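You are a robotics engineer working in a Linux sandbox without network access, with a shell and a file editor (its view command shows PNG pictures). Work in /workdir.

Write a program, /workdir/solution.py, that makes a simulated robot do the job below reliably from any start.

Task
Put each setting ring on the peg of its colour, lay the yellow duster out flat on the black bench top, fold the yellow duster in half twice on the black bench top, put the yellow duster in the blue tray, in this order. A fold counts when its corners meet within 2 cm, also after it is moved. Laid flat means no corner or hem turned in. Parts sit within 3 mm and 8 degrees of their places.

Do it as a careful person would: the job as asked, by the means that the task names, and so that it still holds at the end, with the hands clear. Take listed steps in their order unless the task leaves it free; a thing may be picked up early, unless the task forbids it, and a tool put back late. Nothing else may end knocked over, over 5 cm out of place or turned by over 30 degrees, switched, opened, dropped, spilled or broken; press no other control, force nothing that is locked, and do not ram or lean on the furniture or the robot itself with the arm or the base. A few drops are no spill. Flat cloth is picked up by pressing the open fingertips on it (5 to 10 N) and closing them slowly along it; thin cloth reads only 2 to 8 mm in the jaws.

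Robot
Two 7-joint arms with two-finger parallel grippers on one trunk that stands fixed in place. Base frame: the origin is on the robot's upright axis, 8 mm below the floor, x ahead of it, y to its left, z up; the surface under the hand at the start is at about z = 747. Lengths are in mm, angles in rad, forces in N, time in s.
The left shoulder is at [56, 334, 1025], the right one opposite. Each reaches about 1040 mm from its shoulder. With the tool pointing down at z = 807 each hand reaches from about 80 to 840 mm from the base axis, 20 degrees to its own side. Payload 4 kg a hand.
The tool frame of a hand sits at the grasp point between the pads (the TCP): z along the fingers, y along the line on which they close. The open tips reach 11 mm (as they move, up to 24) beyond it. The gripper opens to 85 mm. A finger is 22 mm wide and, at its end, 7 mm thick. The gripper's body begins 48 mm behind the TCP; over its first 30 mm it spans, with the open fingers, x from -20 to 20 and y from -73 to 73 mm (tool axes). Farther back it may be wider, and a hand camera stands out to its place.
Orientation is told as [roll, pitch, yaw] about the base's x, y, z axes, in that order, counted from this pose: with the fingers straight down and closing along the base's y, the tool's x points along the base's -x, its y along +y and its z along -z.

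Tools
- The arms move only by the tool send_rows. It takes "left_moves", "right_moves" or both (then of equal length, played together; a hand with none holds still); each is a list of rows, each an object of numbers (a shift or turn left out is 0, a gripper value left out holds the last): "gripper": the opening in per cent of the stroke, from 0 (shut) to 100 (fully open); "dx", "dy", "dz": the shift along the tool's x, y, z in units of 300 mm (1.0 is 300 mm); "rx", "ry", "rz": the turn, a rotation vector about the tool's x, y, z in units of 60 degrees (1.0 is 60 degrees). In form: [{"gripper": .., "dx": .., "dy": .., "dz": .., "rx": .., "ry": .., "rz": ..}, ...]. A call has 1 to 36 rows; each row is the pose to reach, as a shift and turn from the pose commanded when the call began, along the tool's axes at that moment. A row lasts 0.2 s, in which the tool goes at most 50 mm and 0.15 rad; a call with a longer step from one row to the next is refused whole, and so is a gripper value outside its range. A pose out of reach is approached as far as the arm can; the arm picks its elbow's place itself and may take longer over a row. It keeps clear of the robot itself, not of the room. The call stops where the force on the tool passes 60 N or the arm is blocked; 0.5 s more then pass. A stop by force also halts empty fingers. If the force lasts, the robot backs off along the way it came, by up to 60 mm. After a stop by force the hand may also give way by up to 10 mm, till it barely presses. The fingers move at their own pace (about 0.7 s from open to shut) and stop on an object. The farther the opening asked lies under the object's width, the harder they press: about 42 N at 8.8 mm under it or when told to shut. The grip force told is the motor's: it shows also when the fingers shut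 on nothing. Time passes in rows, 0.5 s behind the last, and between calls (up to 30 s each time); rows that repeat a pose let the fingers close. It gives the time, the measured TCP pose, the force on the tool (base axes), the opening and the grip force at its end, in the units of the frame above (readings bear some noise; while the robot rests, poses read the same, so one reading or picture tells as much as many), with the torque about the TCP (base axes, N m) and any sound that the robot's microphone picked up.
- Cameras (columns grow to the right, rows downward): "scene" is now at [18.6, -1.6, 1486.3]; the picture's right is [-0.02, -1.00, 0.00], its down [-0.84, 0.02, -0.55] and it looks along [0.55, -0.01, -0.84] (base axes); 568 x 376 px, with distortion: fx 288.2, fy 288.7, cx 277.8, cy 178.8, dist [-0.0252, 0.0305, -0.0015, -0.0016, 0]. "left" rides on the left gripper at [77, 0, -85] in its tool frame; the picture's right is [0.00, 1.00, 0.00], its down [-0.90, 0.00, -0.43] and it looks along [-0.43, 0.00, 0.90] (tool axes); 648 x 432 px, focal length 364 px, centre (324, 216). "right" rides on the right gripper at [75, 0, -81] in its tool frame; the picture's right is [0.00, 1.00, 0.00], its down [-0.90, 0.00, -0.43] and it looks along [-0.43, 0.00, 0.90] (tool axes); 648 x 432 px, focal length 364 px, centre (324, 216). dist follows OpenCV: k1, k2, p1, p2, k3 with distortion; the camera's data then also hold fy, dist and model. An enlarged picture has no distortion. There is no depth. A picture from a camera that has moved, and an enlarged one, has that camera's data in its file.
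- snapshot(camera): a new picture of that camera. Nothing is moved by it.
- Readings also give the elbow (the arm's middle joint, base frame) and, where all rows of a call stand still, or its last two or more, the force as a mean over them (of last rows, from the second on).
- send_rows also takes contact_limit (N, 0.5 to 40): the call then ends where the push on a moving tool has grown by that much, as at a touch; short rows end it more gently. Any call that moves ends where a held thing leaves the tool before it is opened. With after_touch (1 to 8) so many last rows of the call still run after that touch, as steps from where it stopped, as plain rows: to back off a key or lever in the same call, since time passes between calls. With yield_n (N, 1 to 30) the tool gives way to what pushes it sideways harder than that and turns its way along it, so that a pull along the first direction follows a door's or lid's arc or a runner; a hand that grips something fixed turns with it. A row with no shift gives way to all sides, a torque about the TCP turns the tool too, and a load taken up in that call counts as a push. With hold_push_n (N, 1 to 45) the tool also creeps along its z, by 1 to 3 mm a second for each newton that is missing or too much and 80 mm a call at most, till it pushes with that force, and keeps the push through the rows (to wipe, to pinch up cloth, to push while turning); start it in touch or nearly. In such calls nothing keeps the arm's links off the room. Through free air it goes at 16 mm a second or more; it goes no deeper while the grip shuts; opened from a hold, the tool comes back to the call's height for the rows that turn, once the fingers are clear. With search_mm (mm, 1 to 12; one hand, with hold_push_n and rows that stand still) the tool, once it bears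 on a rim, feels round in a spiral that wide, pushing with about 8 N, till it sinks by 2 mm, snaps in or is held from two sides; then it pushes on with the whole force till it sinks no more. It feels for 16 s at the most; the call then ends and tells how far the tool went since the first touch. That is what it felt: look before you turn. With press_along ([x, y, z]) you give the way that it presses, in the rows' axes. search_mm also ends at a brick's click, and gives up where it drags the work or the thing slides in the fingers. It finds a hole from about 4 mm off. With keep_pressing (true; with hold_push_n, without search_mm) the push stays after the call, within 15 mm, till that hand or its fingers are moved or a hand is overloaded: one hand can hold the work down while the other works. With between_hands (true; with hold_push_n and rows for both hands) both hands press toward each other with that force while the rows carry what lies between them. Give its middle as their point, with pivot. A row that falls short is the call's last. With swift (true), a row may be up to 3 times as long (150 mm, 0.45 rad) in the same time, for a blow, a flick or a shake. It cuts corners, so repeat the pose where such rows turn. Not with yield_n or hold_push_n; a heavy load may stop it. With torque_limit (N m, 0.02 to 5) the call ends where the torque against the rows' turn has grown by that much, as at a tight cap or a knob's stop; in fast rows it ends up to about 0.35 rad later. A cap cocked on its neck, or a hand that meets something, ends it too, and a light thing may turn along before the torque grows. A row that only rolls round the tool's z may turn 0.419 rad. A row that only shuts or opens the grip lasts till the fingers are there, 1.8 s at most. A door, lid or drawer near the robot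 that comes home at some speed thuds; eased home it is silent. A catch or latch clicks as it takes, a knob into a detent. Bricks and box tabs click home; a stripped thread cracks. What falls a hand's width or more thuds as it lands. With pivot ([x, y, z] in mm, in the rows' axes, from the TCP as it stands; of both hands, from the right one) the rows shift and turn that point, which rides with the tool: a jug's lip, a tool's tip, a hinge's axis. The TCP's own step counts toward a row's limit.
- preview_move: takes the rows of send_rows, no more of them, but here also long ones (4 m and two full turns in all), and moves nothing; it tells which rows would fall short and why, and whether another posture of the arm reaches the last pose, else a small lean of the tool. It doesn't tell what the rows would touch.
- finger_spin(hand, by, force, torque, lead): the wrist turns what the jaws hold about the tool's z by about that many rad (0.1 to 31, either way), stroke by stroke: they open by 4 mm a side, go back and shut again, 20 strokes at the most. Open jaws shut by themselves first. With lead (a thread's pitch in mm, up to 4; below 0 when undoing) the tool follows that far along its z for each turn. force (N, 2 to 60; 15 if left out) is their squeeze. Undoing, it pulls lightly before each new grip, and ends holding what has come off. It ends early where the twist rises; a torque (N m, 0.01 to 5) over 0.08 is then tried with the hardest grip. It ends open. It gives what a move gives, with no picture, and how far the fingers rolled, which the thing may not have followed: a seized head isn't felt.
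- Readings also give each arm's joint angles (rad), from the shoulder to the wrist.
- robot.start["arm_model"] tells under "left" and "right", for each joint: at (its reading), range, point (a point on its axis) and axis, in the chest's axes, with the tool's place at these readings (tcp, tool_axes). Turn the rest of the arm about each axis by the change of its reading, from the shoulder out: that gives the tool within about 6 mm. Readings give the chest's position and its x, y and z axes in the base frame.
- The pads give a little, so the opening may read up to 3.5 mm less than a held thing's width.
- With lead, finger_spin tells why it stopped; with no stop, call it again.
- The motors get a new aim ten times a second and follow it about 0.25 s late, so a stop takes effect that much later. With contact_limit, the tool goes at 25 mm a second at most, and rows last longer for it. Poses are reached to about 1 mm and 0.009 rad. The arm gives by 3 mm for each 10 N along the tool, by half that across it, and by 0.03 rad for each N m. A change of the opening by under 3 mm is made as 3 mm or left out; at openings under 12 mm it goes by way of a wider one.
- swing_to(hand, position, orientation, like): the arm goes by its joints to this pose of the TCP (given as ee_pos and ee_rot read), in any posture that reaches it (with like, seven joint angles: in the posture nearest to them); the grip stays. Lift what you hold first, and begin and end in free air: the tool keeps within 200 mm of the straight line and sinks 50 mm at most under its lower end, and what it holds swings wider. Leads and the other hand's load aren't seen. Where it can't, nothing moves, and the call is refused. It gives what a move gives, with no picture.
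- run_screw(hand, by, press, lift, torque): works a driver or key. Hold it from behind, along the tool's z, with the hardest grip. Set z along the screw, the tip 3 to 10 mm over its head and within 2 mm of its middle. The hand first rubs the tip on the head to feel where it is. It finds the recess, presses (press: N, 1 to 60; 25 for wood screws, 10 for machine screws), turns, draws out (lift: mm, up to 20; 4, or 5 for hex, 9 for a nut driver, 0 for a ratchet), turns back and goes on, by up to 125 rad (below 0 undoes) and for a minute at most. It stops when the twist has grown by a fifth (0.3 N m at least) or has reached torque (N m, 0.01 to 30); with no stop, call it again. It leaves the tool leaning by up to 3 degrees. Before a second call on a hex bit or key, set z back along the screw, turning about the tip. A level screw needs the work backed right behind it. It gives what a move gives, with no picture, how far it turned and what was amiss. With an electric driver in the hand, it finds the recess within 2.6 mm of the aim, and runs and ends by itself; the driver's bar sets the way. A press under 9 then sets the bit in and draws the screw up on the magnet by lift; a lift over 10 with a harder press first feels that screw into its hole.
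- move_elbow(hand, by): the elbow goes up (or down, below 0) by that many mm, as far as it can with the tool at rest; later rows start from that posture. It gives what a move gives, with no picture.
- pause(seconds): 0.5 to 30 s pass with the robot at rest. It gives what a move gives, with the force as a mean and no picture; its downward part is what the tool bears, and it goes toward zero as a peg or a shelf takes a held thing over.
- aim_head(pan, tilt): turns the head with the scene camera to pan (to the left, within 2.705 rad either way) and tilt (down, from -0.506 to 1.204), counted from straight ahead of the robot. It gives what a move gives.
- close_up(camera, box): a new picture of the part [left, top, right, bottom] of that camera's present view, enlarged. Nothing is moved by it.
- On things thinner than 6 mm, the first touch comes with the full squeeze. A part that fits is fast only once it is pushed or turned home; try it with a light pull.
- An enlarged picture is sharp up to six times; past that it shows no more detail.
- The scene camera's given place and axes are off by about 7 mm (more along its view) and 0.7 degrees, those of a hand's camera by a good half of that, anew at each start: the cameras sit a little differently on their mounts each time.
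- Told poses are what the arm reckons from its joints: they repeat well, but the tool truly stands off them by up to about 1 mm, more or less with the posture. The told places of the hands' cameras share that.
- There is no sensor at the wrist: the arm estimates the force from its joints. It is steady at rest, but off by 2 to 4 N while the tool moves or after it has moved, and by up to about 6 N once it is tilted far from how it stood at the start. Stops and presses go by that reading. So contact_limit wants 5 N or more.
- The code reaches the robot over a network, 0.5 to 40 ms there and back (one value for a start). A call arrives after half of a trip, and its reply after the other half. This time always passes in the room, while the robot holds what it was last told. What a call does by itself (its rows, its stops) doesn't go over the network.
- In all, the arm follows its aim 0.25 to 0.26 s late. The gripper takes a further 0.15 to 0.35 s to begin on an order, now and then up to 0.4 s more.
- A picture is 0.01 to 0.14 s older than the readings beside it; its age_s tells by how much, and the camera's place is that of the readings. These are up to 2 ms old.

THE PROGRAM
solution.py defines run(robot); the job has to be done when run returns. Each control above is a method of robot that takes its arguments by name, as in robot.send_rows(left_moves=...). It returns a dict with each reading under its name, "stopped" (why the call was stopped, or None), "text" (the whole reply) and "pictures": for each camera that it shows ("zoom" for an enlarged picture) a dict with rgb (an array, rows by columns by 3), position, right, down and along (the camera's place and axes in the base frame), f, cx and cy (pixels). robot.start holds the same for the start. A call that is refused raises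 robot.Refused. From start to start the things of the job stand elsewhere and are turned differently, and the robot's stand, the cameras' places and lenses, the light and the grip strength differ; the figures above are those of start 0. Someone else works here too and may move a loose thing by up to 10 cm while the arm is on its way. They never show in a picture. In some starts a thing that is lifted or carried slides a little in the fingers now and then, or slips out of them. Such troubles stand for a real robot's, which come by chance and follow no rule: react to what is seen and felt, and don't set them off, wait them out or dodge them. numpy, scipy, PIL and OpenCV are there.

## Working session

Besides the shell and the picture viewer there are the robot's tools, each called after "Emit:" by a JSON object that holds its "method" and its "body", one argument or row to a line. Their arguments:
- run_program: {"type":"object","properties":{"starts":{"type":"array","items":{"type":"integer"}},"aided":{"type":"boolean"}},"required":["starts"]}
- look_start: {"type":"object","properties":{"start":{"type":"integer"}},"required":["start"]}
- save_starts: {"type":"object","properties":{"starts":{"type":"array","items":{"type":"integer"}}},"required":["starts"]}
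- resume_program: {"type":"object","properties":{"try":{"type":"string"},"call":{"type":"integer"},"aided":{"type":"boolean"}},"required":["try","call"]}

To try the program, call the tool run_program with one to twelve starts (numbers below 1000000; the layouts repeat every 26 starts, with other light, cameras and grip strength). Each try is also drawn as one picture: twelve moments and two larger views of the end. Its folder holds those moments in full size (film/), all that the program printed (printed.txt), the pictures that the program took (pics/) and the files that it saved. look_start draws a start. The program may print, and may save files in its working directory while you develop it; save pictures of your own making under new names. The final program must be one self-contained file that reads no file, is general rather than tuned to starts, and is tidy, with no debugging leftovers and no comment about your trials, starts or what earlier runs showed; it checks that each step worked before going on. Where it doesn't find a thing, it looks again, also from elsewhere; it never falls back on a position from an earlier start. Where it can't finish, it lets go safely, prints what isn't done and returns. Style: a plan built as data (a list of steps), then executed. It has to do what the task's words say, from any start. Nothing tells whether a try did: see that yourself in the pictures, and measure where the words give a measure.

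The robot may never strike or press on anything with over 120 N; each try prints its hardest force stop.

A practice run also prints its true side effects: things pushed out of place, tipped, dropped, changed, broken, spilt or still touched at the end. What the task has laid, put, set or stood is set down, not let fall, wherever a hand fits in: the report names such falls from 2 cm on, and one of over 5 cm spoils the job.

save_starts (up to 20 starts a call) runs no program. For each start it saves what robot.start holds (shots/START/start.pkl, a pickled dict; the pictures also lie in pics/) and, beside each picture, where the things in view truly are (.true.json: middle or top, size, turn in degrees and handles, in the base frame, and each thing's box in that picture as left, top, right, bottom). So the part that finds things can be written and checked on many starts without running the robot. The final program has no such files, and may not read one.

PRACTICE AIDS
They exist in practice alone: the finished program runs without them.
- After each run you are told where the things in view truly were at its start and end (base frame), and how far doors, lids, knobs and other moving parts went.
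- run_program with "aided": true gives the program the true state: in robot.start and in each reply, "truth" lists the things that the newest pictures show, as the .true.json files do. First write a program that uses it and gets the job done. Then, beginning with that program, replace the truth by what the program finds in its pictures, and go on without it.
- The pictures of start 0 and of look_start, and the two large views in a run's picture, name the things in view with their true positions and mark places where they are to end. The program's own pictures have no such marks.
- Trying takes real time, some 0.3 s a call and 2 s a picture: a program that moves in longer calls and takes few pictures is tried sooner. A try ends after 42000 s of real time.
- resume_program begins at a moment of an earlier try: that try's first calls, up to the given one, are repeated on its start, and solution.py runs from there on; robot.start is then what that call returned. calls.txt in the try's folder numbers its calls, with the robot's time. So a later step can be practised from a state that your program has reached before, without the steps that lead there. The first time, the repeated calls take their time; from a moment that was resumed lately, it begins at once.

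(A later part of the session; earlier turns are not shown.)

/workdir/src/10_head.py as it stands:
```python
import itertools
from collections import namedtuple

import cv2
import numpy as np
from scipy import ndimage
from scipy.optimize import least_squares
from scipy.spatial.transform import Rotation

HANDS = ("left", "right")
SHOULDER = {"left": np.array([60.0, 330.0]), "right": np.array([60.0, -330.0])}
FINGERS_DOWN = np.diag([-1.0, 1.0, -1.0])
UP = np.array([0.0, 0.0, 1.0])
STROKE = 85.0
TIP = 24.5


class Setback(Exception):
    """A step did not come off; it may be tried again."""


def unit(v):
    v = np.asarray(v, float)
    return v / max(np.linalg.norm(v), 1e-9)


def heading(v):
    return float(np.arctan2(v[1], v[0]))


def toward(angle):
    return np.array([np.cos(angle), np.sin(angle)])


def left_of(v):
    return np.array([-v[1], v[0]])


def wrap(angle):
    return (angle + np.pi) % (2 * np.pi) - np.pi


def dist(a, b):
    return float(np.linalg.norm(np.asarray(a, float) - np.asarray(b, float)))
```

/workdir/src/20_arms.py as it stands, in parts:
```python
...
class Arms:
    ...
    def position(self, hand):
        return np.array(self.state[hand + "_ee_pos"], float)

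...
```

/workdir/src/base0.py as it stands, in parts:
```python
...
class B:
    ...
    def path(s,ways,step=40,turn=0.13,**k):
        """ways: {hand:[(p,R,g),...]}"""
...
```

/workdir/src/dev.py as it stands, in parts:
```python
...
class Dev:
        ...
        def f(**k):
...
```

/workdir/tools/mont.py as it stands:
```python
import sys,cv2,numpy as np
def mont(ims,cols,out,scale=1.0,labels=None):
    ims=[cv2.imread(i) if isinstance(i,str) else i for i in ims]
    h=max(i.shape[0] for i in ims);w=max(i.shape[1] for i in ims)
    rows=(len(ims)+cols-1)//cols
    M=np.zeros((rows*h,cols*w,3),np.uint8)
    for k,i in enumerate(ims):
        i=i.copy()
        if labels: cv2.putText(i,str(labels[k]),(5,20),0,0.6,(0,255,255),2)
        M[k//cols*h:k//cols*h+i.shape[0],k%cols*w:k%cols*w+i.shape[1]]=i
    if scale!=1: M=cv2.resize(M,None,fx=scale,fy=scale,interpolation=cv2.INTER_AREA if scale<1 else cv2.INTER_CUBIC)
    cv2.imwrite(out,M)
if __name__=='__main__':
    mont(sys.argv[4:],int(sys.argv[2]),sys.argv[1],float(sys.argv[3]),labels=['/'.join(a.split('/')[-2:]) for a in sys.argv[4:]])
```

Emit:
{"method": "run_program", "body": {
  "starts": [0,1,2,4,5,6,7,8],
  "aided": true
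}}

```text
start 0: the program ran to its end; ended at 45 s after 31 calls; force stops 0; side effects: none; picture: runs/027_start0/film.png
truly, at the start (base frame, mm): wooden peg stand middle [696.0, 267.0, 766.0], turned 75.0 degrees; white-banded setting ring middle [662.0, 454.0, 754.0], turned 118.0 degrees; blue-banded setting ring middle [471.0, 411.0, 754.0], turned -167.0 degrees; green-banded setting ring middle [348.0, 120.0, 754.0], turned -132.0 degrees; red-banded setting ring middle [406.0, 462.0, 754.0], turned -8.0 degrees; yellow duster middle [745.0, -39.0, 770.0], its own corners [[665.0, 9.0, 748.0], [665.0, -128.0, 748.0], [812.0, -10.0, 774.0], [707.0, 97.0, 748.0]], 23% lying open; black bench top top [636.0, -14.0, 747.0], turned -86.0 degrees; tray top [559.0, -272.0, 751.0], turned -99.0 degrees; blue tray middle [559.0, -272.0, 760.0], turned -99.0 degrees
truly, at the end (base frame, mm): wooden peg stand middle [696.0, 267.0, 766.0], turned 75.0 degrees; white-banded setting ring middle [662.0, 454.0, 754.0], turned 118.0 degrees; blue-banded setting ring middle [471.0, 411.0, 754.0], turned -167.0 degrees; green-banded setting ring middle [348.0, 120.0, 754.0], turned -132.0 degrees; red-banded setting ring middle [406.0, 462.0, 754.0], turned -8.0 degrees; yellow duster middle [745.0, -39.0, 770.0], its own corners [[665.0, 9.0, 748.0], [665.0, -128.0, 748.0], [812.0, -10.0, 774.0], [707.0, 97.0, 748.0]], 23% lying open; black bench top top [636.0, -14.0, 747.0], turned -86.0 degrees; tray top [559.0, -272.0, 751.0], turned -99.0 degrees; blue tray middle [559.0, -272.0, 760.0], turned -99.0 degrees; orange rubber stop middle [480.0, 702.0, 756.0], turned -86.0 degrees; brass thumb nut middle [347.0, 744.0, 755.0], turned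 -86.0 degrees
h_green-banded setting ring the left hand fell short of its pose [ 56.  123.5   0.8   0.4  -0.   -0.2]
h_red-banded setting ring the left hand fell short of its pose [   4.4 -140.6    2.2   -0.5    0.     0.2]

start 1: the program ran to its end; ended at 45 s after 31 calls; force stops 0; side effects: none; picture: runs/027_start1/film.png
truly, at the start (base frame, mm): wooden peg stand middle [647.0, 88.0, 753.0], turned -159.0 degrees; white-banded setting ring middle [449.0, 249.0, 741.0], turned -54.0 degrees; blue-banded setting ring middle [354.0, 320.0, 741.0], turned 133.0 degrees; green-banded setting ring middle [613.0, 334.0, 741.0], turned -107.0 degrees; red-banded setting ring middle [864.0, 133.0, 741.0], turned 12.0 degrees; yellow duster middle [693.0, -189.0, 756.0], its own corners [[619.0, -131.0, 734.0], [582.0, -246.0, 734.0], [770.0, -194.0, 736.0], [721.0, -86.0, 734.0]], 23% lying open; black bench top top [629.0, -133.0, 734.0], turned -92.0 degrees; tray top [598.0, -478.0, 738.0], turned -122.0 degrees
truly, at the end (base frame, mm): wooden peg stand middle [647.0, 88.0, 753.0], turned -159.0 degrees; white-banded setting ring middle [449.0, 249.0, 741.0], turned -54.0 degrees; blue-banded setting ring middle [354.0, 320.0, 741.0], turned 133.0 degrees; green-banded setting ring middle [613.0, 334.0, 741.0], turned -107.0 degrees; red-banded setting ring middle [864.0, 133.0, 741.0], turned 12.0 degrees; yellow duster middle [693.0, -189.0, 756.0], its own corners [[619.0, -131.0, 734.0], [582.0, -246.0, 734.0], [770.0, -194.0, 736.0], [721.0, -86.0, 734.0]], 23% lying open; black bench top top [629.0, -133.0, 734.0], turned -92.0 degrees; tray top [598.0, -478.0, 738.0], turned -122.0 degrees; blue tray middle [598.0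, -478.0, 746.0], turned -122.0 degrees; brass thumb nut middle [420.0, 651.0, 742.0], turned -92.0 degrees; blue push knob middle [418.0, 721.0, 747.0], turned -92.0 degrees; brass thumb nut middle [613.0, 593.0, 742.0], turned -92.0 degrees
h_blue-banded setting ring the left hand fell short of its pose [ 84.8 -57.3   1.4  -0.2   0.    0.1]

start 2: the program ran to its end; ended at 45 s after 31 calls; force stops 0; side effects: none; picture: runs/027_start2/film.png
truly, at the start (base frame, mm): wooden peg stand middle [708.0, 314.0, 762.0], turned 77.0 degrees; white-banded setting ring middle [381.0, 311.0, 750.0], turned 66.0 degrees; blue-banded setting ring middle [580.0, 163.0, 750.0], turned 99.0 degrees; green-banded setting ring middle [480.0, 262.0, 750.0], turned 164.0 degrees; red-banded setting ring middle [471.0, 157.0, 750.0], turned 156.0 degrees; yellow duster middle [744.0, 46.0, 767.0], its own corners [[683.0, 96.0, 747.0], [650.0, -27.0, 744.0], [785.0, 75.0, 816.0], [795.0, 161.0, 744.0]], 22% lying open; black bench top top [672.0, -27.0, 743.0], turned -86.0 degrees; tray top [607.0, -284.0, 747.0], turned -85.0 degrees; blue tray middle [607.0, -284.0, 756.0], turned -85.0 degrees; orange rubber stop middle [507.0, 687.0, 752.0], turned -86.0 degrees; brass thumb nut middle [572.0, 692.0, 751.0], turned -86.0 degrees; brass thumb nut middle [637.0, 697.0, 751.0], turned -86.0 degrees; black clamp bar middle [597.0, 759.0, 748.0], turned -87.0 degrees
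truly, at the end (base frame, mm): wooden peg stand middle [708.0, 314.0, 762.0], turned 77.0 degrees; white-banded setting ring middle [381.0, 311.0, 750.0], turned 66.0 degrees; blue-banded setting ring middle [580.0, 163.0, 750.0], turned 99.0 degrees; green-banded setting ring middle [480.0, 262.0, 750.0], turned 164.0 degrees; red-banded setting ring middle [471.0, 157.0, 750.0], turned 156.0 degrees; yellow duster middle [744.0, 46.0, 767.0], its own corners [[683.0, 96.0, 747.0], [650.0, -27.0, 744.0], [785.0, 75.0, 816.0], [795.0, 161.0, 744.0]], 22% lying open; black bench top top [672.0, -27.0, 743.0], turned -86.0 degrees; tray top [607.0, -284.0, 747.0], turned -85.0 degrees; blue tray middle [607.0, -284.0, 756.0], turned -85.0 degrees; brass thumb nut middle [374.0, 727.0, 751.0], turned -86.0 degrees; orange rubber stop middle [507.0, 687.0, 752.0], turned -86.0 degrees
h_white-banded setting ring the left hand fell short of its pose [55.2 -0.  -2.9  0.   0.  -0. ]

start 4: the program ran to its end; ended at 39 s after 31 calls; force stops 0; side effects: none; picture: runs/027_start4/film.png
truly, at the start (base frame, mm): wooden peg stand middle [756.0, 307.0, 758.0], turned -103.0 degrees; white-banded setting ring middle [636.0, 167.0, 746.0], turned 34.0 degrees; blue-banded setting ring middle [582.0, 121.0, 746.0], turned -87.0 degrees; green-banded setting ring middle [509.0, 41.0, 746.0], turned 97.0 degrees; red-banded setting ring middle [538.0, 317.0, 746.0], turned -87.0 degrees; yellow duster middle [734.0, -12.0, 760.0], its own corners [[618.0, 13.0, 740.0], [682.0, -128.0, 740.0], [766.0, 18.0, 796.0], [691.0, 137.0, 761.0]], 22% lying open; black bench top top [691.0, -23.0, 739.0], turned -84.0 degrees; tray top [611.0, -299.0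, 743.0], turned -86.0 degrees; blue tray middle [611.0, -299.0, 751.0], turned -86.0 degrees
truly, at the end (base frame, mm): wooden peg stand middle [756.0, 307.0, 758.0], turned -103.0 degrees; white-banded setting ring middle [636.0, 167.0, 746.0], turned 34.0 degrees; blue-banded setting ring middle [582.0, 121.0, 746.0], turned -87.0 degrees; green-banded setting ring middle [509.0, 41.0, 746.0], turned 97.0 degrees; red-banded setting ring middle [538.0, 317.0, 746.0], turned -87.0 degrees; yellow duster middle [734.0, -12.0, 760.0], its own corners [[618.0, 13.0, 740.0], [682.0, -128.0, 740.0], [766.0, 18.0, 796.0], [691.0, 137.0, 761.0]], 22% lying open; black bench top top [691.0, -23.0, 739.0], turned -84.0 degrees; tray top [611.0, -299.0, 743.0], turned -86.0 degrees; blue tray middle [611.0, -299.0, 751.0], turned -86.0 degrees; brass thumb nut middle [376.0, 724.0, 747.0], turned -84.0 degrees; orange rubber stop middle [510.0, 687.0, 747.0], turned -84.0 degrees

start 5: the program ran to its end; ended at 44 s after 31 calls; force stops 0; side effects: none; picture: runs/027_start5/film.png
truly, at the start (base frame, mm): wooden peg stand middle [687.0, 196.0, 768.0], turned 122.0 degrees; white-banded setting ring middle [386.0, 174.0, 756.0], turned -158.0 degrees; blue-banded setting ring middle [613.0, -3.0, 756.0], turned -176.0 degrees; green-banded setting ring middle [560.0, 192.0, 756.0], turned -94.0 degrees; red-banded setting ring middle [574.0, 353.0, 756.0], turned 134.0 degrees; yellow duster middle [712.0, -58.0, 767.0], its own corners [[628.0, -46.0, 750.0], [660.0, -179.0, 749.0], [759.0, -29.0, 749.0], [649.0, 37.0, 749.0]], 25% lying open; black bench top top [658.0, -97.0, 749.0], turned -88.0 degrees; tray top [694.0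, -447.0, 753.0], turned -123.0 degrees; blue tray middle [694.0, -447.0, 761.0], turned -123.0 degrees
truly, at the end (base frame, mm): wooden peg stand middle [687.0, 196.0, 768.0], turned 122.0 degrees; white-banded setting ring middle [386.0, 174.0, 756.0], turned -158.0 degrees; blue-banded setting ring middle [613.0, -3.0, 756.0], turned -176.0 degrees; green-banded setting ring middle [560.0, 192.0, 756.0], turned -94.0 degrees; red-banded setting ring middle [574.0, 353.0, 756.0], turned 134.0 degrees; yellow duster middle [712.0, -58.0, 767.0], its own corners [[628.0, -46.0, 750.0], [660.0, -179.0, 749.0], [759.0, -29.0, 749.0], [649.0, 37.0, 749.0]], 25% lying open; black bench top top [658.0, -97.0, 749.0], turned -88.0 degrees; tray top [694.0, -447.0, 753.0], turned -123.0 degrees; brass thumb nut middle [397.0, 671.0, 757.0], turned -88.0 degrees; orange rubber stop middle [528.0, 625.0, 757.0], turned -88.0 degrees; blue tray middle [694.0, -447.0, 761.0], turned -123.0 degrees; blue push knob middle [390.0, 741.0, 762.0], turned -88.0 degrees

start 6: the program ran to its end; ended at 40 s after 31 calls; force stops 0; side effects: none; picture: runs/027_start6/film.png
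truly, at the start (base frame, mm): wooden peg stand middle [615.0, 225.0, 749.0], turned -57.0 degrees; white-banded setting ring middle [784.0, 464.0, 737.0], turned 170.0 degrees; blue-banded setting ring middle [593.0, 458.0, 737.0], turned 163.0 degrees; green-banded setting ring middle [483.0, 218.0, 737.0], turned -155.0 degrees; red-banded setting ring middle [539.0, 424.0, 737.0], turned 0.0 degrees; yellow duster middle [652.0, -13.0, 754.0], its own corners [[585.0, 2.0, 731.0], [597.0, -118.0, 731.0], [722.0, -19.0, 731.0], [618.0, 112.0, 734.0]], 19% lying open; black bench top top [641.0, 14.0, 730.0], turned -92.0 degrees; tray top [628.0, -373.0, 734.0], turned -94.0 degrees
truly, at the end (base frame, mm): wooden peg stand middle [615.0, 225.0, 749.0], turned -57.0 degrees; white-banded setting ring middle [784.0, 464.0, 737.0], turned 170.0 degrees; blue-banded setting ring middle [593.0, 458.0, 737.0], turned 163.0 degrees; green-banded setting ring middle [483.0, 218.0, 737.0], turned -155.0 degrees; red-banded setting ring middle [539.0, 424.0, 737.0], turned 0.0 degrees; yellow duster middle [652.0, -13.0, 754.0], its own corners [[585.0, 2.0, 731.0], [597.0, -118.0, 731.0], [722.0, -19.0, 731.0], [618.0, 112.0, 734.0]], 19% lying open; black bench top top [641.0, 14.0, 730.0], turned -92.0 degrees; tray top [628.0, -373.0, 734.0], turned -94.0 degrees; blue tray middle [628.0, -373.0, 743.0], turned -94.0 degrees

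start 7: the program ran to its end; ended at 43 s after 31 calls; force stops 0; side effects: none; picture: runs/027_start7/film.png
truly, at the start (base frame, mm): wooden peg stand middle [637.0, 271.0, 764.0], turned 76.0 degrees; white-banded setting ring middle [523.0, -99.0, 752.0], turned 31.0 degrees; blue-banded setting ring middle [463.0, 214.0, 752.0], turned 151.0 degrees; green-banded setting ring middle [651.0, 96.0, 752.0], turned 114.0 degrees; red-banded setting ring middle [400.0, 47.0, 752.0], turned 10.0 degrees; yellow duster middle [773.0, -85.0, 763.0], its own corners [[706.0, -46.0, 746.0], [678.0, -180.0, 746.0], [849.0, -76.0, 746.0], [750.0, 38.0, 746.0]], 26% lying open; black bench top top [650.0, -135.0, 745.0], turned -92.0 degrees; tray top [686.0, -510.0, 749.0], turned -107.0 degrees
truly, at the end (base frame, mm): wooden peg stand middle [637.0, 271.0, 764.0], turned 76.0 degrees; white-banded setting ring middle [523.0, -99.0, 752.0], turned 31.0 degrees; blue-banded setting ring middle [463.0, 214.0, 752.0], turned 151.0 degrees; green-banded setting ring middle [651.0, 96.0, 752.0], turned 114.0 degrees; red-banded setting ring middle [400.0, 47.0, 752.0], turned 10.0 degrees; yellow duster middle [773.0, -85.0, 763.0], its own corners [[706.0, -46.0, 746.0], [678.0, -180.0, 746.0], [849.0, -76.0, 746.0], [750.0, 38.0, 746.0]], 26% lying open; black bench top top [650.0, -135.0, 745.0], turned -92.0 degrees; tray top [686.0, -510.0, 749.0], turned -107.0 degrees; brass thumb nut middle [431.0, 646.0, 753.0], turned -92.0 degrees; blue push knob middle [428.0, 716.0, 758.0], turned -92.0 degrees; brass thumb nut middle [624.0, 591.0, 753.0], turned -92.0 degrees

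start 8: the program ran to its end; ended at 43 s after 31 calls; force stops 0; side effects: none; picture: runs/027_start8/film.png
truly, at the start (base frame, mm): wooden peg stand middle [624.0, 130.0, 752.0], turned -124.0 degrees; white-banded setting ring middle [511.0, 290.0, 740.0], turned -84.0 degrees; blue-banded setting ring middle [461.0, 189.0, 740.0], turned 108.0 degrees; green-banded setting ring middle [716.0, 340.0, 740.0], turned -166.0 degrees; red-banded setting ring middle [413.0, 70.0, 740.0], turned -103.0 degrees; yellow duster middle [774.0, -171.0, 751.0], its own corners [[715.0, -105.0, 735.0], [644.0, -203.0, 734.0], [850.0, -207.0, 734.0], [871.0, -85.0, 734.0]], 28% lying open; black bench top top [651.0, -173.0, 733.0], turned -96.0 degrees; tray top [638.0, -469.0, 737.0], turned -127.0 degrees; blue tray middle [638.0, -469.0, 745.0], turned -127.0 degrees; orange rubber stop middle [611.0, 559.0, 741.0], turned -96.0 degrees
truly, at the end (base frame, mm): wooden peg stand middle [624.0, 130.0, 752.0], turned -124.0 degrees; white-banded setting ring middle [511.0, 290.0, 740.0], turned -84.0 degrees; blue-banded setting ring middle [461.0, 189.0, 740.0], turned 108.0 degrees; green-banded setting ring middle [716.0, 340.0, 740.0], turned -166.0 degrees; red-banded setting ring middle [413.0, 70.0, 740.0], turned -103.0 degrees; yellow duster middle [774.0, -171.0, 751.0], its own corners [[715.0, -105.0, 735.0], [644.0, -203.0, 734.0], [850.0, -207.0, 734.0], [871.0, -85.0, 734.0]], 28% lying open; black bench top top [651.0, -173.0, 733.0], turned -96.0 degrees; tray top [638.0, -469.0, 737.0], turned -127.0 degrees; blue tray middle [638.0, -469.0, 745.0], turned -127.0 degrees; brass thumb nut middle [486.0, 622.0, 741.0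], turned -96.0 degrees; orange rubber stop middle [611.0, 559.0, 741.0], turned -96.0 degrees; blue push knob middle [488.0, 692.0, 746.0], turned -96.0 degrees
```

```bash
cd /workdir; cat > tools/data.py <<'E'
import pickle,glob,sys,numpy as np,cv2
sys.path.insert(0,'/workdir/tools')
from mont import mont
def load(pat='runs/*/data.pkl'):
    return {f.split('/')[-2]:{d['name']:d for d in pickle.load(open(f,'rb'))} for f in sorted(glob.glob('/workdir/'+pat))}
def bgr(d): return np.ascontiguousarray(d['pic']['rgb'][:,:,::-1])
def lib():
    g={}
    exec(compile(''.join(open(f).read() for f in sorted(glob.glob('/workdir/src/[0-8]*.py'))),'lib','exec'),g); return g
E
python3 -c "
from tools.data import *
D=load()
mont([bgr(d['heap']) for d in D.values()],4,'tmp/a.png',0.6,list(D))
mont([bgr(d[k]) for d in list(D.values())[:4] for k in ('zleft','stand0','h_white-banded setting ring','z_blue-banded setting ring')],4,'tmp/b.png',0.62)
"
```

```text
(no output)
```

View /workdir/tmp/a.png

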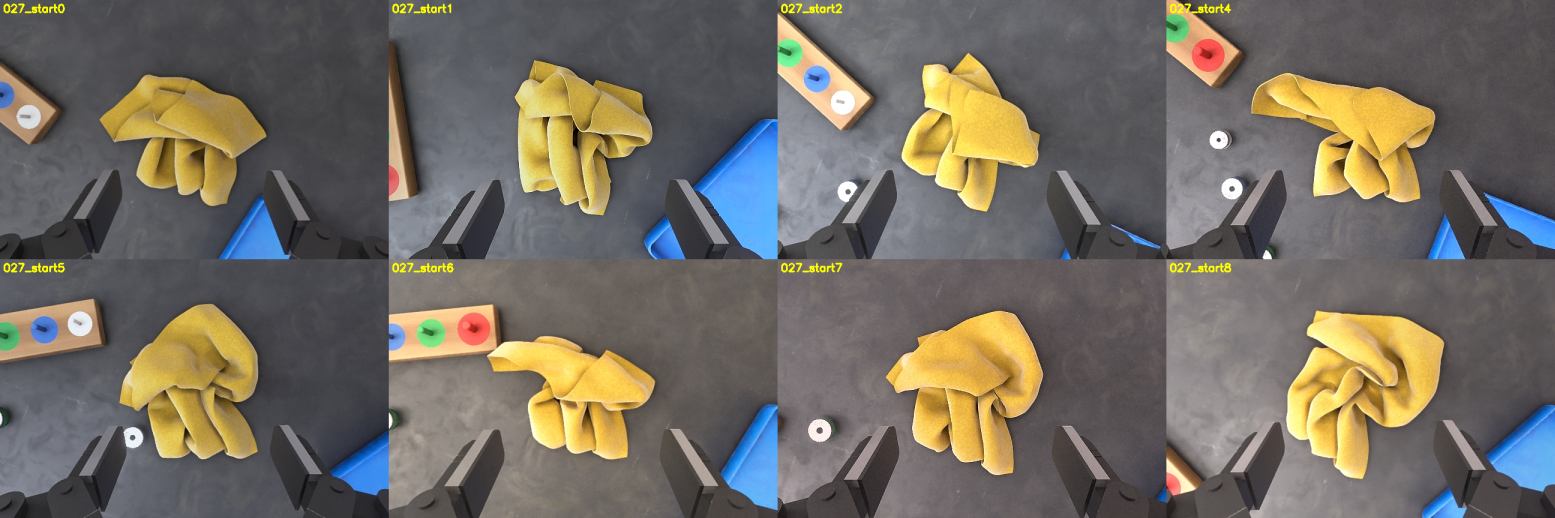

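View /workdir/tmp/b.png

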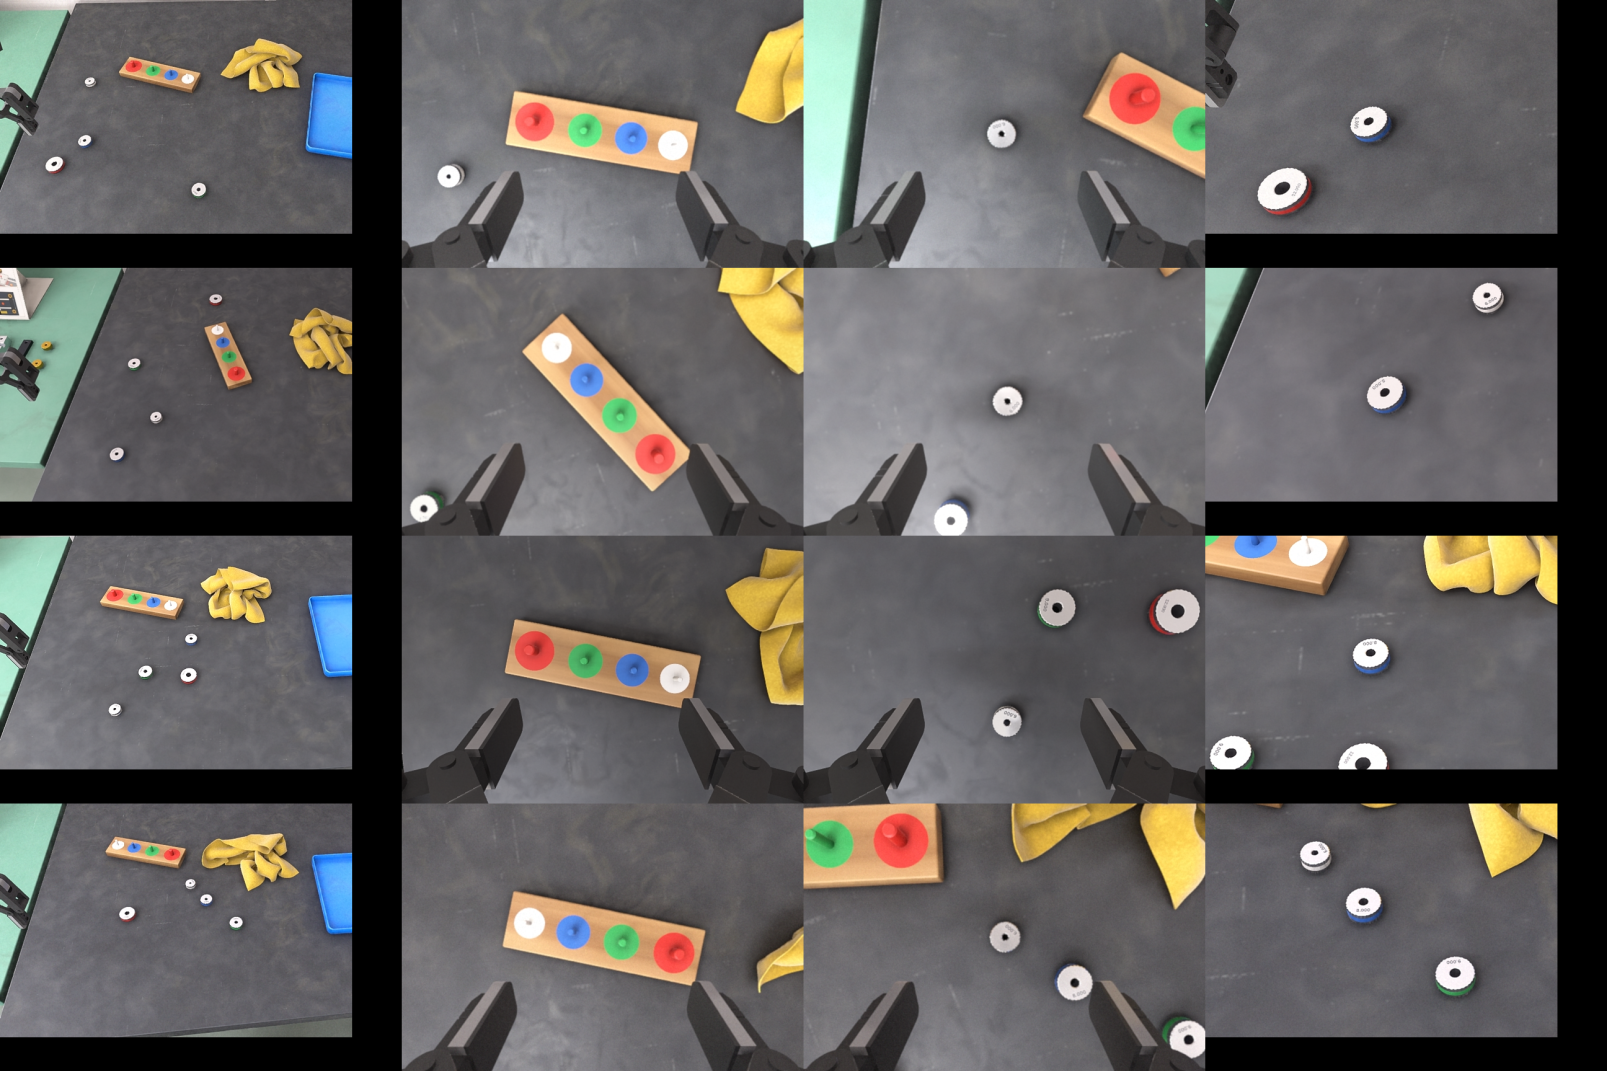

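```bash
cd /workdir; python3 -c "
from tools.data import *
D=load()
d=D['027_start0']
for k in ('scene','zleft','stand0'): print({a:(b if a!='rgb' else b.shape) for a,b in d[k]['pic'].items()})
for n,d in D.items():
    out=[]
    for k in ('zleft','stand0','heap'):
        im=d[k]['pic']['rgb'].astype(np.float32); hsv=cv2.cvtColor(im/255,cv2.COLOR_RGB2HSV)
        g=np.median(im[hsv[...,1]<.3],0); w=im*g.mean()/g; hsv=cv2.cvtColor(cv2.GaussianBlur(w,(0,0),1)/255,cv2.COLOR_RGB2HSV)
        m=(hsv[...,1]>.3)&(hsv[...,0]<70)&(hsv[...,0]>18)
        h=np.histogram(hsv[...,0][m],np.arange(20,60,4))[0]
        out.append(f'{g.astype(int)} {(100*h/h.sum()).astype(int)}')
    print(n[4:],*out)
mont([bgr(d['scene']) for d in D.values()],4,'tmp/a.png',0.7,list(D))
"
```

```text
{'position': array([ 2.1400e+01, -2.0000e-01,  1.4896e+03]), 'right': array([-0.0017, -1.    ,  0.    ]), 'down': array([-0.813 ,  0.0014, -0.5823]), 'along': array([ 0.5823, -0.001 , -0.813 ]), 'f': 288.2, 'cx': 277.8, 'cy': 178.8, 'fy': 288.7, 'dist': array([-0.0252,  0.0305, -0.0015, -0.0016,  0.    ]), 'model': 'radial', 'age_s': 0.09, 'rgb': (376, 568, 3)}
{'position': array([ 2.1400e+01, -2.0000e-01,  1.4896e+03]), 'right': array([-0.0017, -1.    ,  0.    ]), 'down': array([-0.813 ,  0.0014, -0.5823]), 'along': array([ 0.5823, -0.001 , -0.813 ]), 'f': 566.7, 'cx': 417.0, 'cy': 182.5, 'age_s': 0.097, 'rgb': (377, 568, 3)}
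{'position': array([ 697.6,  266.9, 1026.8]), 'right': array([-0.0978, -0.9952,  0.0025]), 'down': array([-0.9952,  0.0978,  0.0043]), 'along': array([-0.0045, -0.002 , -1.    ]), 'f': 364.2, 'cx': 324.0, 'cy': 216.0, 'age_s': 0.102, 'rgb': (432, 648, 3)}
start0 [95 93 95] [ 0  1 13 12  4 31 31  5  0] [108 108 111] [ 0  1 27 21  4 13 21  7  3] [72 72 76] [ 0  1  7  4  3 43 37  0  0]
start1 [85 82 85] [ 0  1 11 11  4 41 28  1  0] [105 103 105] [ 0  1 21 22  7  8 12 22  2] [84 86 92] [ 0  2  7  5  6 35 25 14  3]
start2 [105 104 108] [ 0  1 12 10  7 26 25 11  4] [83 82 84] [ 0  1 34  9  3 27 22  0  0] [ 98  98 103] [ 0  0  7  5  7 24 38 10  5]
start4 [100  99 103] [ 0  2 12  8  6 41 22  5  1] [99 96 98] [ 0  1 33 36 10  5  8  2  1] [88 84 87] [ 0  0  5  8  3 23 42 11  4]
start5 [91 91 98] [ 0  1 11 12  1 37 33  1  0] [82 80 84] [ 0  1 22 15  2 29 27  0  0] [76 76 82] [ 0  0  6 10  3 31 40  6  0]
start6 [109 107 105] [ 0  2  7  8 11 24 22 16  5] [107 101  98] [ 0  0 10 31  4 16 20 11  2] [108 101  96] [ 0  1  5  4  9 21 30 18  8]
start7 [83 83 87] [ 0  0 15 10  4 44 22  0  0] [ 96  96 101] [ 0  1 33 52  2  1  7  0  0] [100  93  94] [ 0  0  0  0  6 35 39 14  3]
start8 [108 102 103] [ 0  1  9 12  8 30 21  9  5] [109 104 107] [ 0  1 19 44  7  8  9  3  5] [109 103 104] [ 0  0  2  0  7 29 31 18  9]
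```

View /workdir/tmp/a.png

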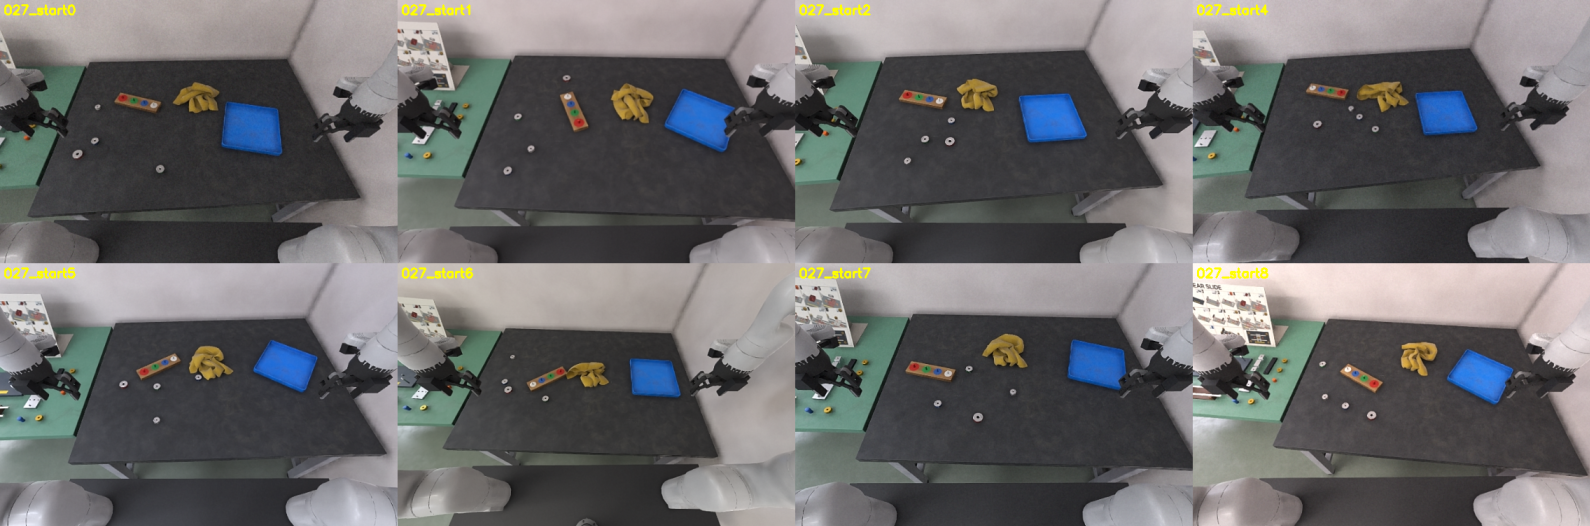

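```bash
cd /workdir; python3 -c "
import pickle,numpy as np
np.set_printoptions(precision=3,suppress=True,linewidth=200)
for s in range(16):
    p=pickle.load(open(f'shots/{s}/start.pkl','rb'))
    print(s,[(k,v['rgb'].shape[:2],v['f'],v.get('model'),v.get('dist',[0])[0]) for k,v in p['pictures'].items()]) if s%3==0 or any(v.get('model') not in (None,'radial') for v in p['pictures'].values()) else 0
print(p['arm_model']['left'])
"; grep -v '^>>' runs/006_start3/printed.txt | grep -i -E "row|reach" | cut -c1-500
```

```text
0 [('scene', (376, 568), 288.2, 'radial', np.float64(-0.0252)), ('right', (432, 648), 364.2, None, 0), ('left', (432, 648), 364.2, None, 0)]
3 [('scene', (376, 568), 313.0, 'radial', np.float64(-0.0252)), ('right', (432, 648), 364.2, None, 0), ('left', (432, 648), 364.2, None, 0)]
6 [('scene', (376, 568), 242.9, 'radial', np.float64(-0.0252)), ('right', (432, 648), 364.2, None, 0), ('left', (432, 648), 364.2, None, 0)]
9 [('scene', (376, 568), 243.3, 'radial', np.float64(-0.0252)), ('right', (432, 648), 364.2, None, 0), ('left', (432, 648), 364.2, None, 0)]
12 [('scene', (376, 568), 260.5, 'radial', np.float64(-0.0252)), ('right', (432, 648), 364.2, None, 0), ('left', (432, 648), 364.2, None, 0)]
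15 [('scene', (376, 568), 294.9, 'radial', np.float64(-0.0252)), ('right', (432, 648), 364.2, None, 0), ('left', (432, 648), 364.2, None, 0)]
{'at': [-0.76515, 0.46897, -1.32453, 1.45979, 0.45413, 1.55998, 2.6056], 'range': [[-3.05433, 3.05433], [-2.19911, 2.19911], [-3.05433, 3.05433], [0.03491, 2.53073], [-3.05433, 3.05433], [-2.04204, 2.04204], [-3.05433, 3.05433]], 'point': [[60.0, 330.0, -128.4], [56.3, 333.9, 0.0], [120.5, 404.3, 187.7], [186.1, 465.3, 378.1], [362.4, 353.9, 378.7], [453.4, 299.6, 377.6], [453.3, 299.5, 210.1]], 'axis': [[0.0, 0.0, -1.0], [-0.6926, 0.7213, 0.0], [0.326, 0.3131, 0.892], [0.4551, 0.775, -0.4384], [0.8596, -0.5108, -0.0107], [0.5109, 0.8597, 0.0003], [0.0003, 0.0002, -1.0]], 'slides': [False, False, False, False, False, False, False], 'tcp': [453.4, 299.5, 68.0], 'tool_axes': [[-1.0, 0.0001, -0.0003], [0.0001, 1.0, 0.0002], [0.0003, 0.0002, -1.0]]}
100 every row is in reach
75 every row is in reach
65 every row is in reach
55 every row is in reach
```

```bash
cd /workdir; cat > src/30_views.py <<'E'
# ---------------------------------------------------------------------------------------------
# Pictures
# ---------------------------------------------------------------------------------------------

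class View:
    """A white-balanced picture and where it was taken from. `error` is the camera's
    misplacement (a shift and a turn) in the axes `mount` of what carries it."""

    def __init__(self, picture, mount, error):
        self.told_place = np.array(picture["position"], float)
        self.told_axes = np.column_stack([picture[k] for k in ("right", "down", "along")])
        self.mount, self.error = mount, error
        self.lens = np.array([[picture["f"], 0, picture["cx"] - 0.5],
                              [0, picture.get("fy", picture["f"]), picture["cy"] - 0.5],
                              [0, 0, 1]])
        rgb = np.ascontiguousarray(picture["rgb"])
        if "dist" in picture:
            rgb = cv2.undistort(rgb, self.lens, np.array(picture["dist"], float))
        rgb = rgb.astype(np.float32)
        grey = rgb[rgb.min(axis=2) > 0.75 * rgb.max(axis=2) + 3]
        cast = np.median(grey, axis=0) if len(grey) > 2000 else np.ones(3, np.float32)
        self.rgb = rgb * (cast.mean() / cast)

    @property
    def place(self):
        return self.told_place + self.mount @ self.error[:3]

    @property
    def axes(self):
        return Rotation.from_rotvec(self.mount @ self.error[3:]).as_matrix() @ self.told_axes

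    def pixels(self, xy, z):
        xy = np.asarray(xy, float)
        points = np.concatenate([xy, np.full((*xy.shape[:-1], 1), z)], axis=-1)
        seen = (points - self.place) @ self.axes @ self.lens.T
        return seen[..., :2] / np.maximum(seen[..., 2:], 1.0)

    def ground(self, pixel, z):
        ray = self.axes @ np.linalg.solve(self.lens, [pixel[0], pixel[1], 1.0])
        return (self.place + ray * (z - self.place[2]) / ray[2])[:2]

    def lifted(self, xy, z, other_z):
        """Where a thing taken to be at xy, z is if its height is other_z."""
        return self.ground(self.pixels(xy, z), other_z)


class Plan:
    """A view redrawn as a map of the level z: columns run along x, rows along y."""

    def __init__(self, view, middle, half, z, scale=1.0):
        self.view, self.z, self.scale = view, z, scale
        self.origin = np.asarray(middle, float)[:2] - half
        steps = np.arange(int(2 * half * scale) + 1) / scale
        self.grid = np.stack(np.meshgrid(steps, steps), axis=-1) + self.origin
        at = view.pixels(self.grid, z).astype(np.float32)
        self.seen = ((at > 1) & (at < np.array(view.rgb.shape[1::-1]) - 2)).all(axis=2)
        self.rgb = cv2.remap(view.rgb, at, None, cv2.INTER_LINEAR, None, cv2.BORDER_REPLICATE)
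        smooth = cv2.GaussianBlur(self.rgb, (0, 0), 0.8)
        self.hue, self.saturation, self.value = cv2.split(cv2.cvtColor(smooth, cv2.COLOR_RGB2HSV))

    def cells(self, xy):
        return (np.asarray(xy, float) - self.origin) * self.scale

    def coloured(self, colour):
        hue, spread, saturation = HUES[colour]
        near = np.abs((self.hue - hue + 180) % 360 - 180) < spread
        return near & (self.saturation > saturation) & (self.value > 22) & self.seen

    def disc(self, across):
        size = 2 * int(across * self.scale / 2) + 1
        return cv2.getStructuringElement(cv2.MORPH_ELLIPSE, (size, size))

    def shaped(self, mask, operation, across):
        return cv2.morphologyEx(mask.astype(np.uint8), operation, self.disc(across)) > 0

    def inside(self, polygon):
        mask = np.zeros(self.seen.shape, np.uint8)
        return cv2.fillPoly(mask, [np.round(self.cells(polygon)).astype(np.int32)], 1) > 0

    def area(self, mask):
        return mask.sum() / self.scale ** 2

    def patches(self, mask, least):
        """The connected parts of a mask that cover `least` mm² or more, the largest first."""
        count, labels, stats, _ = cv2.connectedComponentsWithStats(mask.astype(np.uint8))
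        areas = stats[:, cv2.CC_STAT_AREA] / self.scale ** 2
        return [labels == i for i in np.argsort(-areas) if i and areas[i] >= least]

    def sample(self, image, xy):
        at = self.cells(xy).astype(np.float32)
        return cv2.remap(image, at, None, cv2.INTER_LINEAR, None, cv2.BORDER_REPLICATE)


class Eyes:
    """Takes pictures, and learns how each camera truly sits."""

    def __init__(self, robot, arms):
        self.robot, self.arms = robot, arms
        self.errors = {camera: np.zeros(6) for camera in ("scene", *HANDS)}
        self.last = {}
        for camera, picture in robot.start["pictures"].items():
            self.keep(camera, picture)

    def mount(self, camera):
        if camera == "scene":
            return np.zeros(3), np.eye(3)
        return self.arms.position(camera), self.arms.axes(camera)

    def keep(self, camera, picture):
        origin, mount = self.mount(camera)
        self.last[camera] = origin, View(picture, mount, self.errors[camera])
        return self.last[camera][1]

    def whole(self, camera):
        return self.keep(camera, self.robot.snapshot(camera=camera)["pictures"][camera])

    def close(self, camera, xy, z, half):
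        """An enlarged view of everything within `half` mm of a point."""
        (origin, mount), (then, view) = self.mount(camera), self.last[camera]
        rim = [[*(xy + half * toward(a)), z] for a in np.linspace(0, 2 * np.pi, 17)]
        rim = then + (rim - origin) @ mount @ view.mount.T
        at = np.array([view.pixels(p[:2], p[2]) for p in rim])
        full = np.array(view.rgb.shape[1::-1])
        size = full * np.clip((np.ptp(at, axis=0) / full).max(), 1 / 6, 1)
        first = np.clip((at.min(axis=0) + at.max(axis=0) - size) / 2, 0, full - size)
        box = [int(round(v)) for v in (*first, *(first + size))]
        picture = self.robot.close_up(camera=camera, box=box)["pictures"]["zoom"]
        return View(picture, mount, self.errors[camera])

    def seat(self, hand):
        """A hand camera's place and its line of sight, in the tool's axes."""
        origin, view = self.last[hand]
        return view.mount.T @ (view.place - origin), view.mount.T @ view.axes[:, 2]

    def calibrate(self, camera, misfit, unknowns=()):
        """Sets the camera's error, and returns the unknowns, that make misfit(unknowns) least."""
        error = self.errors[camera]
        usual = np.repeat([7.0, 0.012] if camera == "scene" else [4.0, 0.007], 3)

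        def residuals(guess):
            error[:] = guess[:6] * usual
            return np.r_[guess[:6], np.ravel(misfit(guess[6:])) / 0.5]

        best = least_squares(residuals, np.r_[error / usual, unknowns], loss="soft_l1").x
        residuals(best)
        return best[6:]


E
cat >> src/10_head.py <<'E'
E
python3 - <<'E'
s=open('/workdir/src/10_head.py').read()
s=s.replace('TIP = 24.5\n','''TIP = 24.5

# hue, half the width of its range (degrees) and least saturation
HUES = {"red": (358, 16, 0.35), "green": (135, 40, 0.25), "blue": (218, 28, 0.3),
        "yellow": (51, 12, 0.45), "wood": (30, 9, 0.25), "warm": (40, 28, 0.2)}
''')
open('/workdir/src/10_head.py','w').write(s)
E
python3 -c "
from tools.data import *
D=load(); L=lib(); ims=[]
for n,d in D.items():
    v=L['View'](d['scene']['pic'],np.eye(3),np.zeros(6)); b=d['scene']['truth']['black bench top']
    p=L['Plan'](v,(600,0),700,740,.5)
    im=np.clip(p.rgb*2,0,255).astype(np.uint8)[100:600,90:240,::-1].copy(); ims.append(im)
    ex=b['top'][0]-420/np.cos(np.radians(b['yaw']+90))+b['top'][1]*np.tan(np.radians(b['yaw']+90))
    c=int((ex+100)/2); print(n,round(ex),p.rgb[340:360,c-14:c+10:2].mean(0).astype(int)[:,1],(p.rgb[340:360,c-14:c+10:2].mean(0)@[-.5,1,-.5]).astype(int))
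mont(ims,8,'tmp/a.png',1)
"
```

```text
027_start0 214 [63 64 57 38 40 51 51 51 50 49 50 49] [ 4  4  2  0  0  0  0  0  0 -1 -1  0]
027_start1 213 [85 84 79 48 42 59 61 62 62 61 61 62] [ 6  6  5  1  0 -1 -1  0  0 -1 -1  0]
027_start2 249 [71 67 49 45 59 62 59 58 59 59 58 59] [ 3  2  0 -1 -1 -1 -1 -2 -2 -2 -2 -2]
027_start4 266 [65 65 64 64 64 63 60 46 41 45 54 54] [ 3  4  4  4  4  3  2  0  0 -1 -2 -2]
027_start5 234 [84 83 82 81 64 48 53 62 63 64 64 63] [ 4  4  4  4  1 -1 -2 -2 -2 -2 -2 -2]
027_start6 220 [76 74 73 73 73 55 38 48 56 56 56 56] [ 2  2  2  2  2  0  0 -2 -2 -2 -2 -2]
027_start7 234 [80 78 78 78 78 53 40 49 59 59 60 60] [ 4  4  4  4  3  1  0 -1 -1 -1 -1 -2]
027_start8 247 [94 94 94 82 52 50 65 70 68 68 69 69] [ 2  3  2  0 -1 -2 -3 -4 -4 -4 -3 -3]
```

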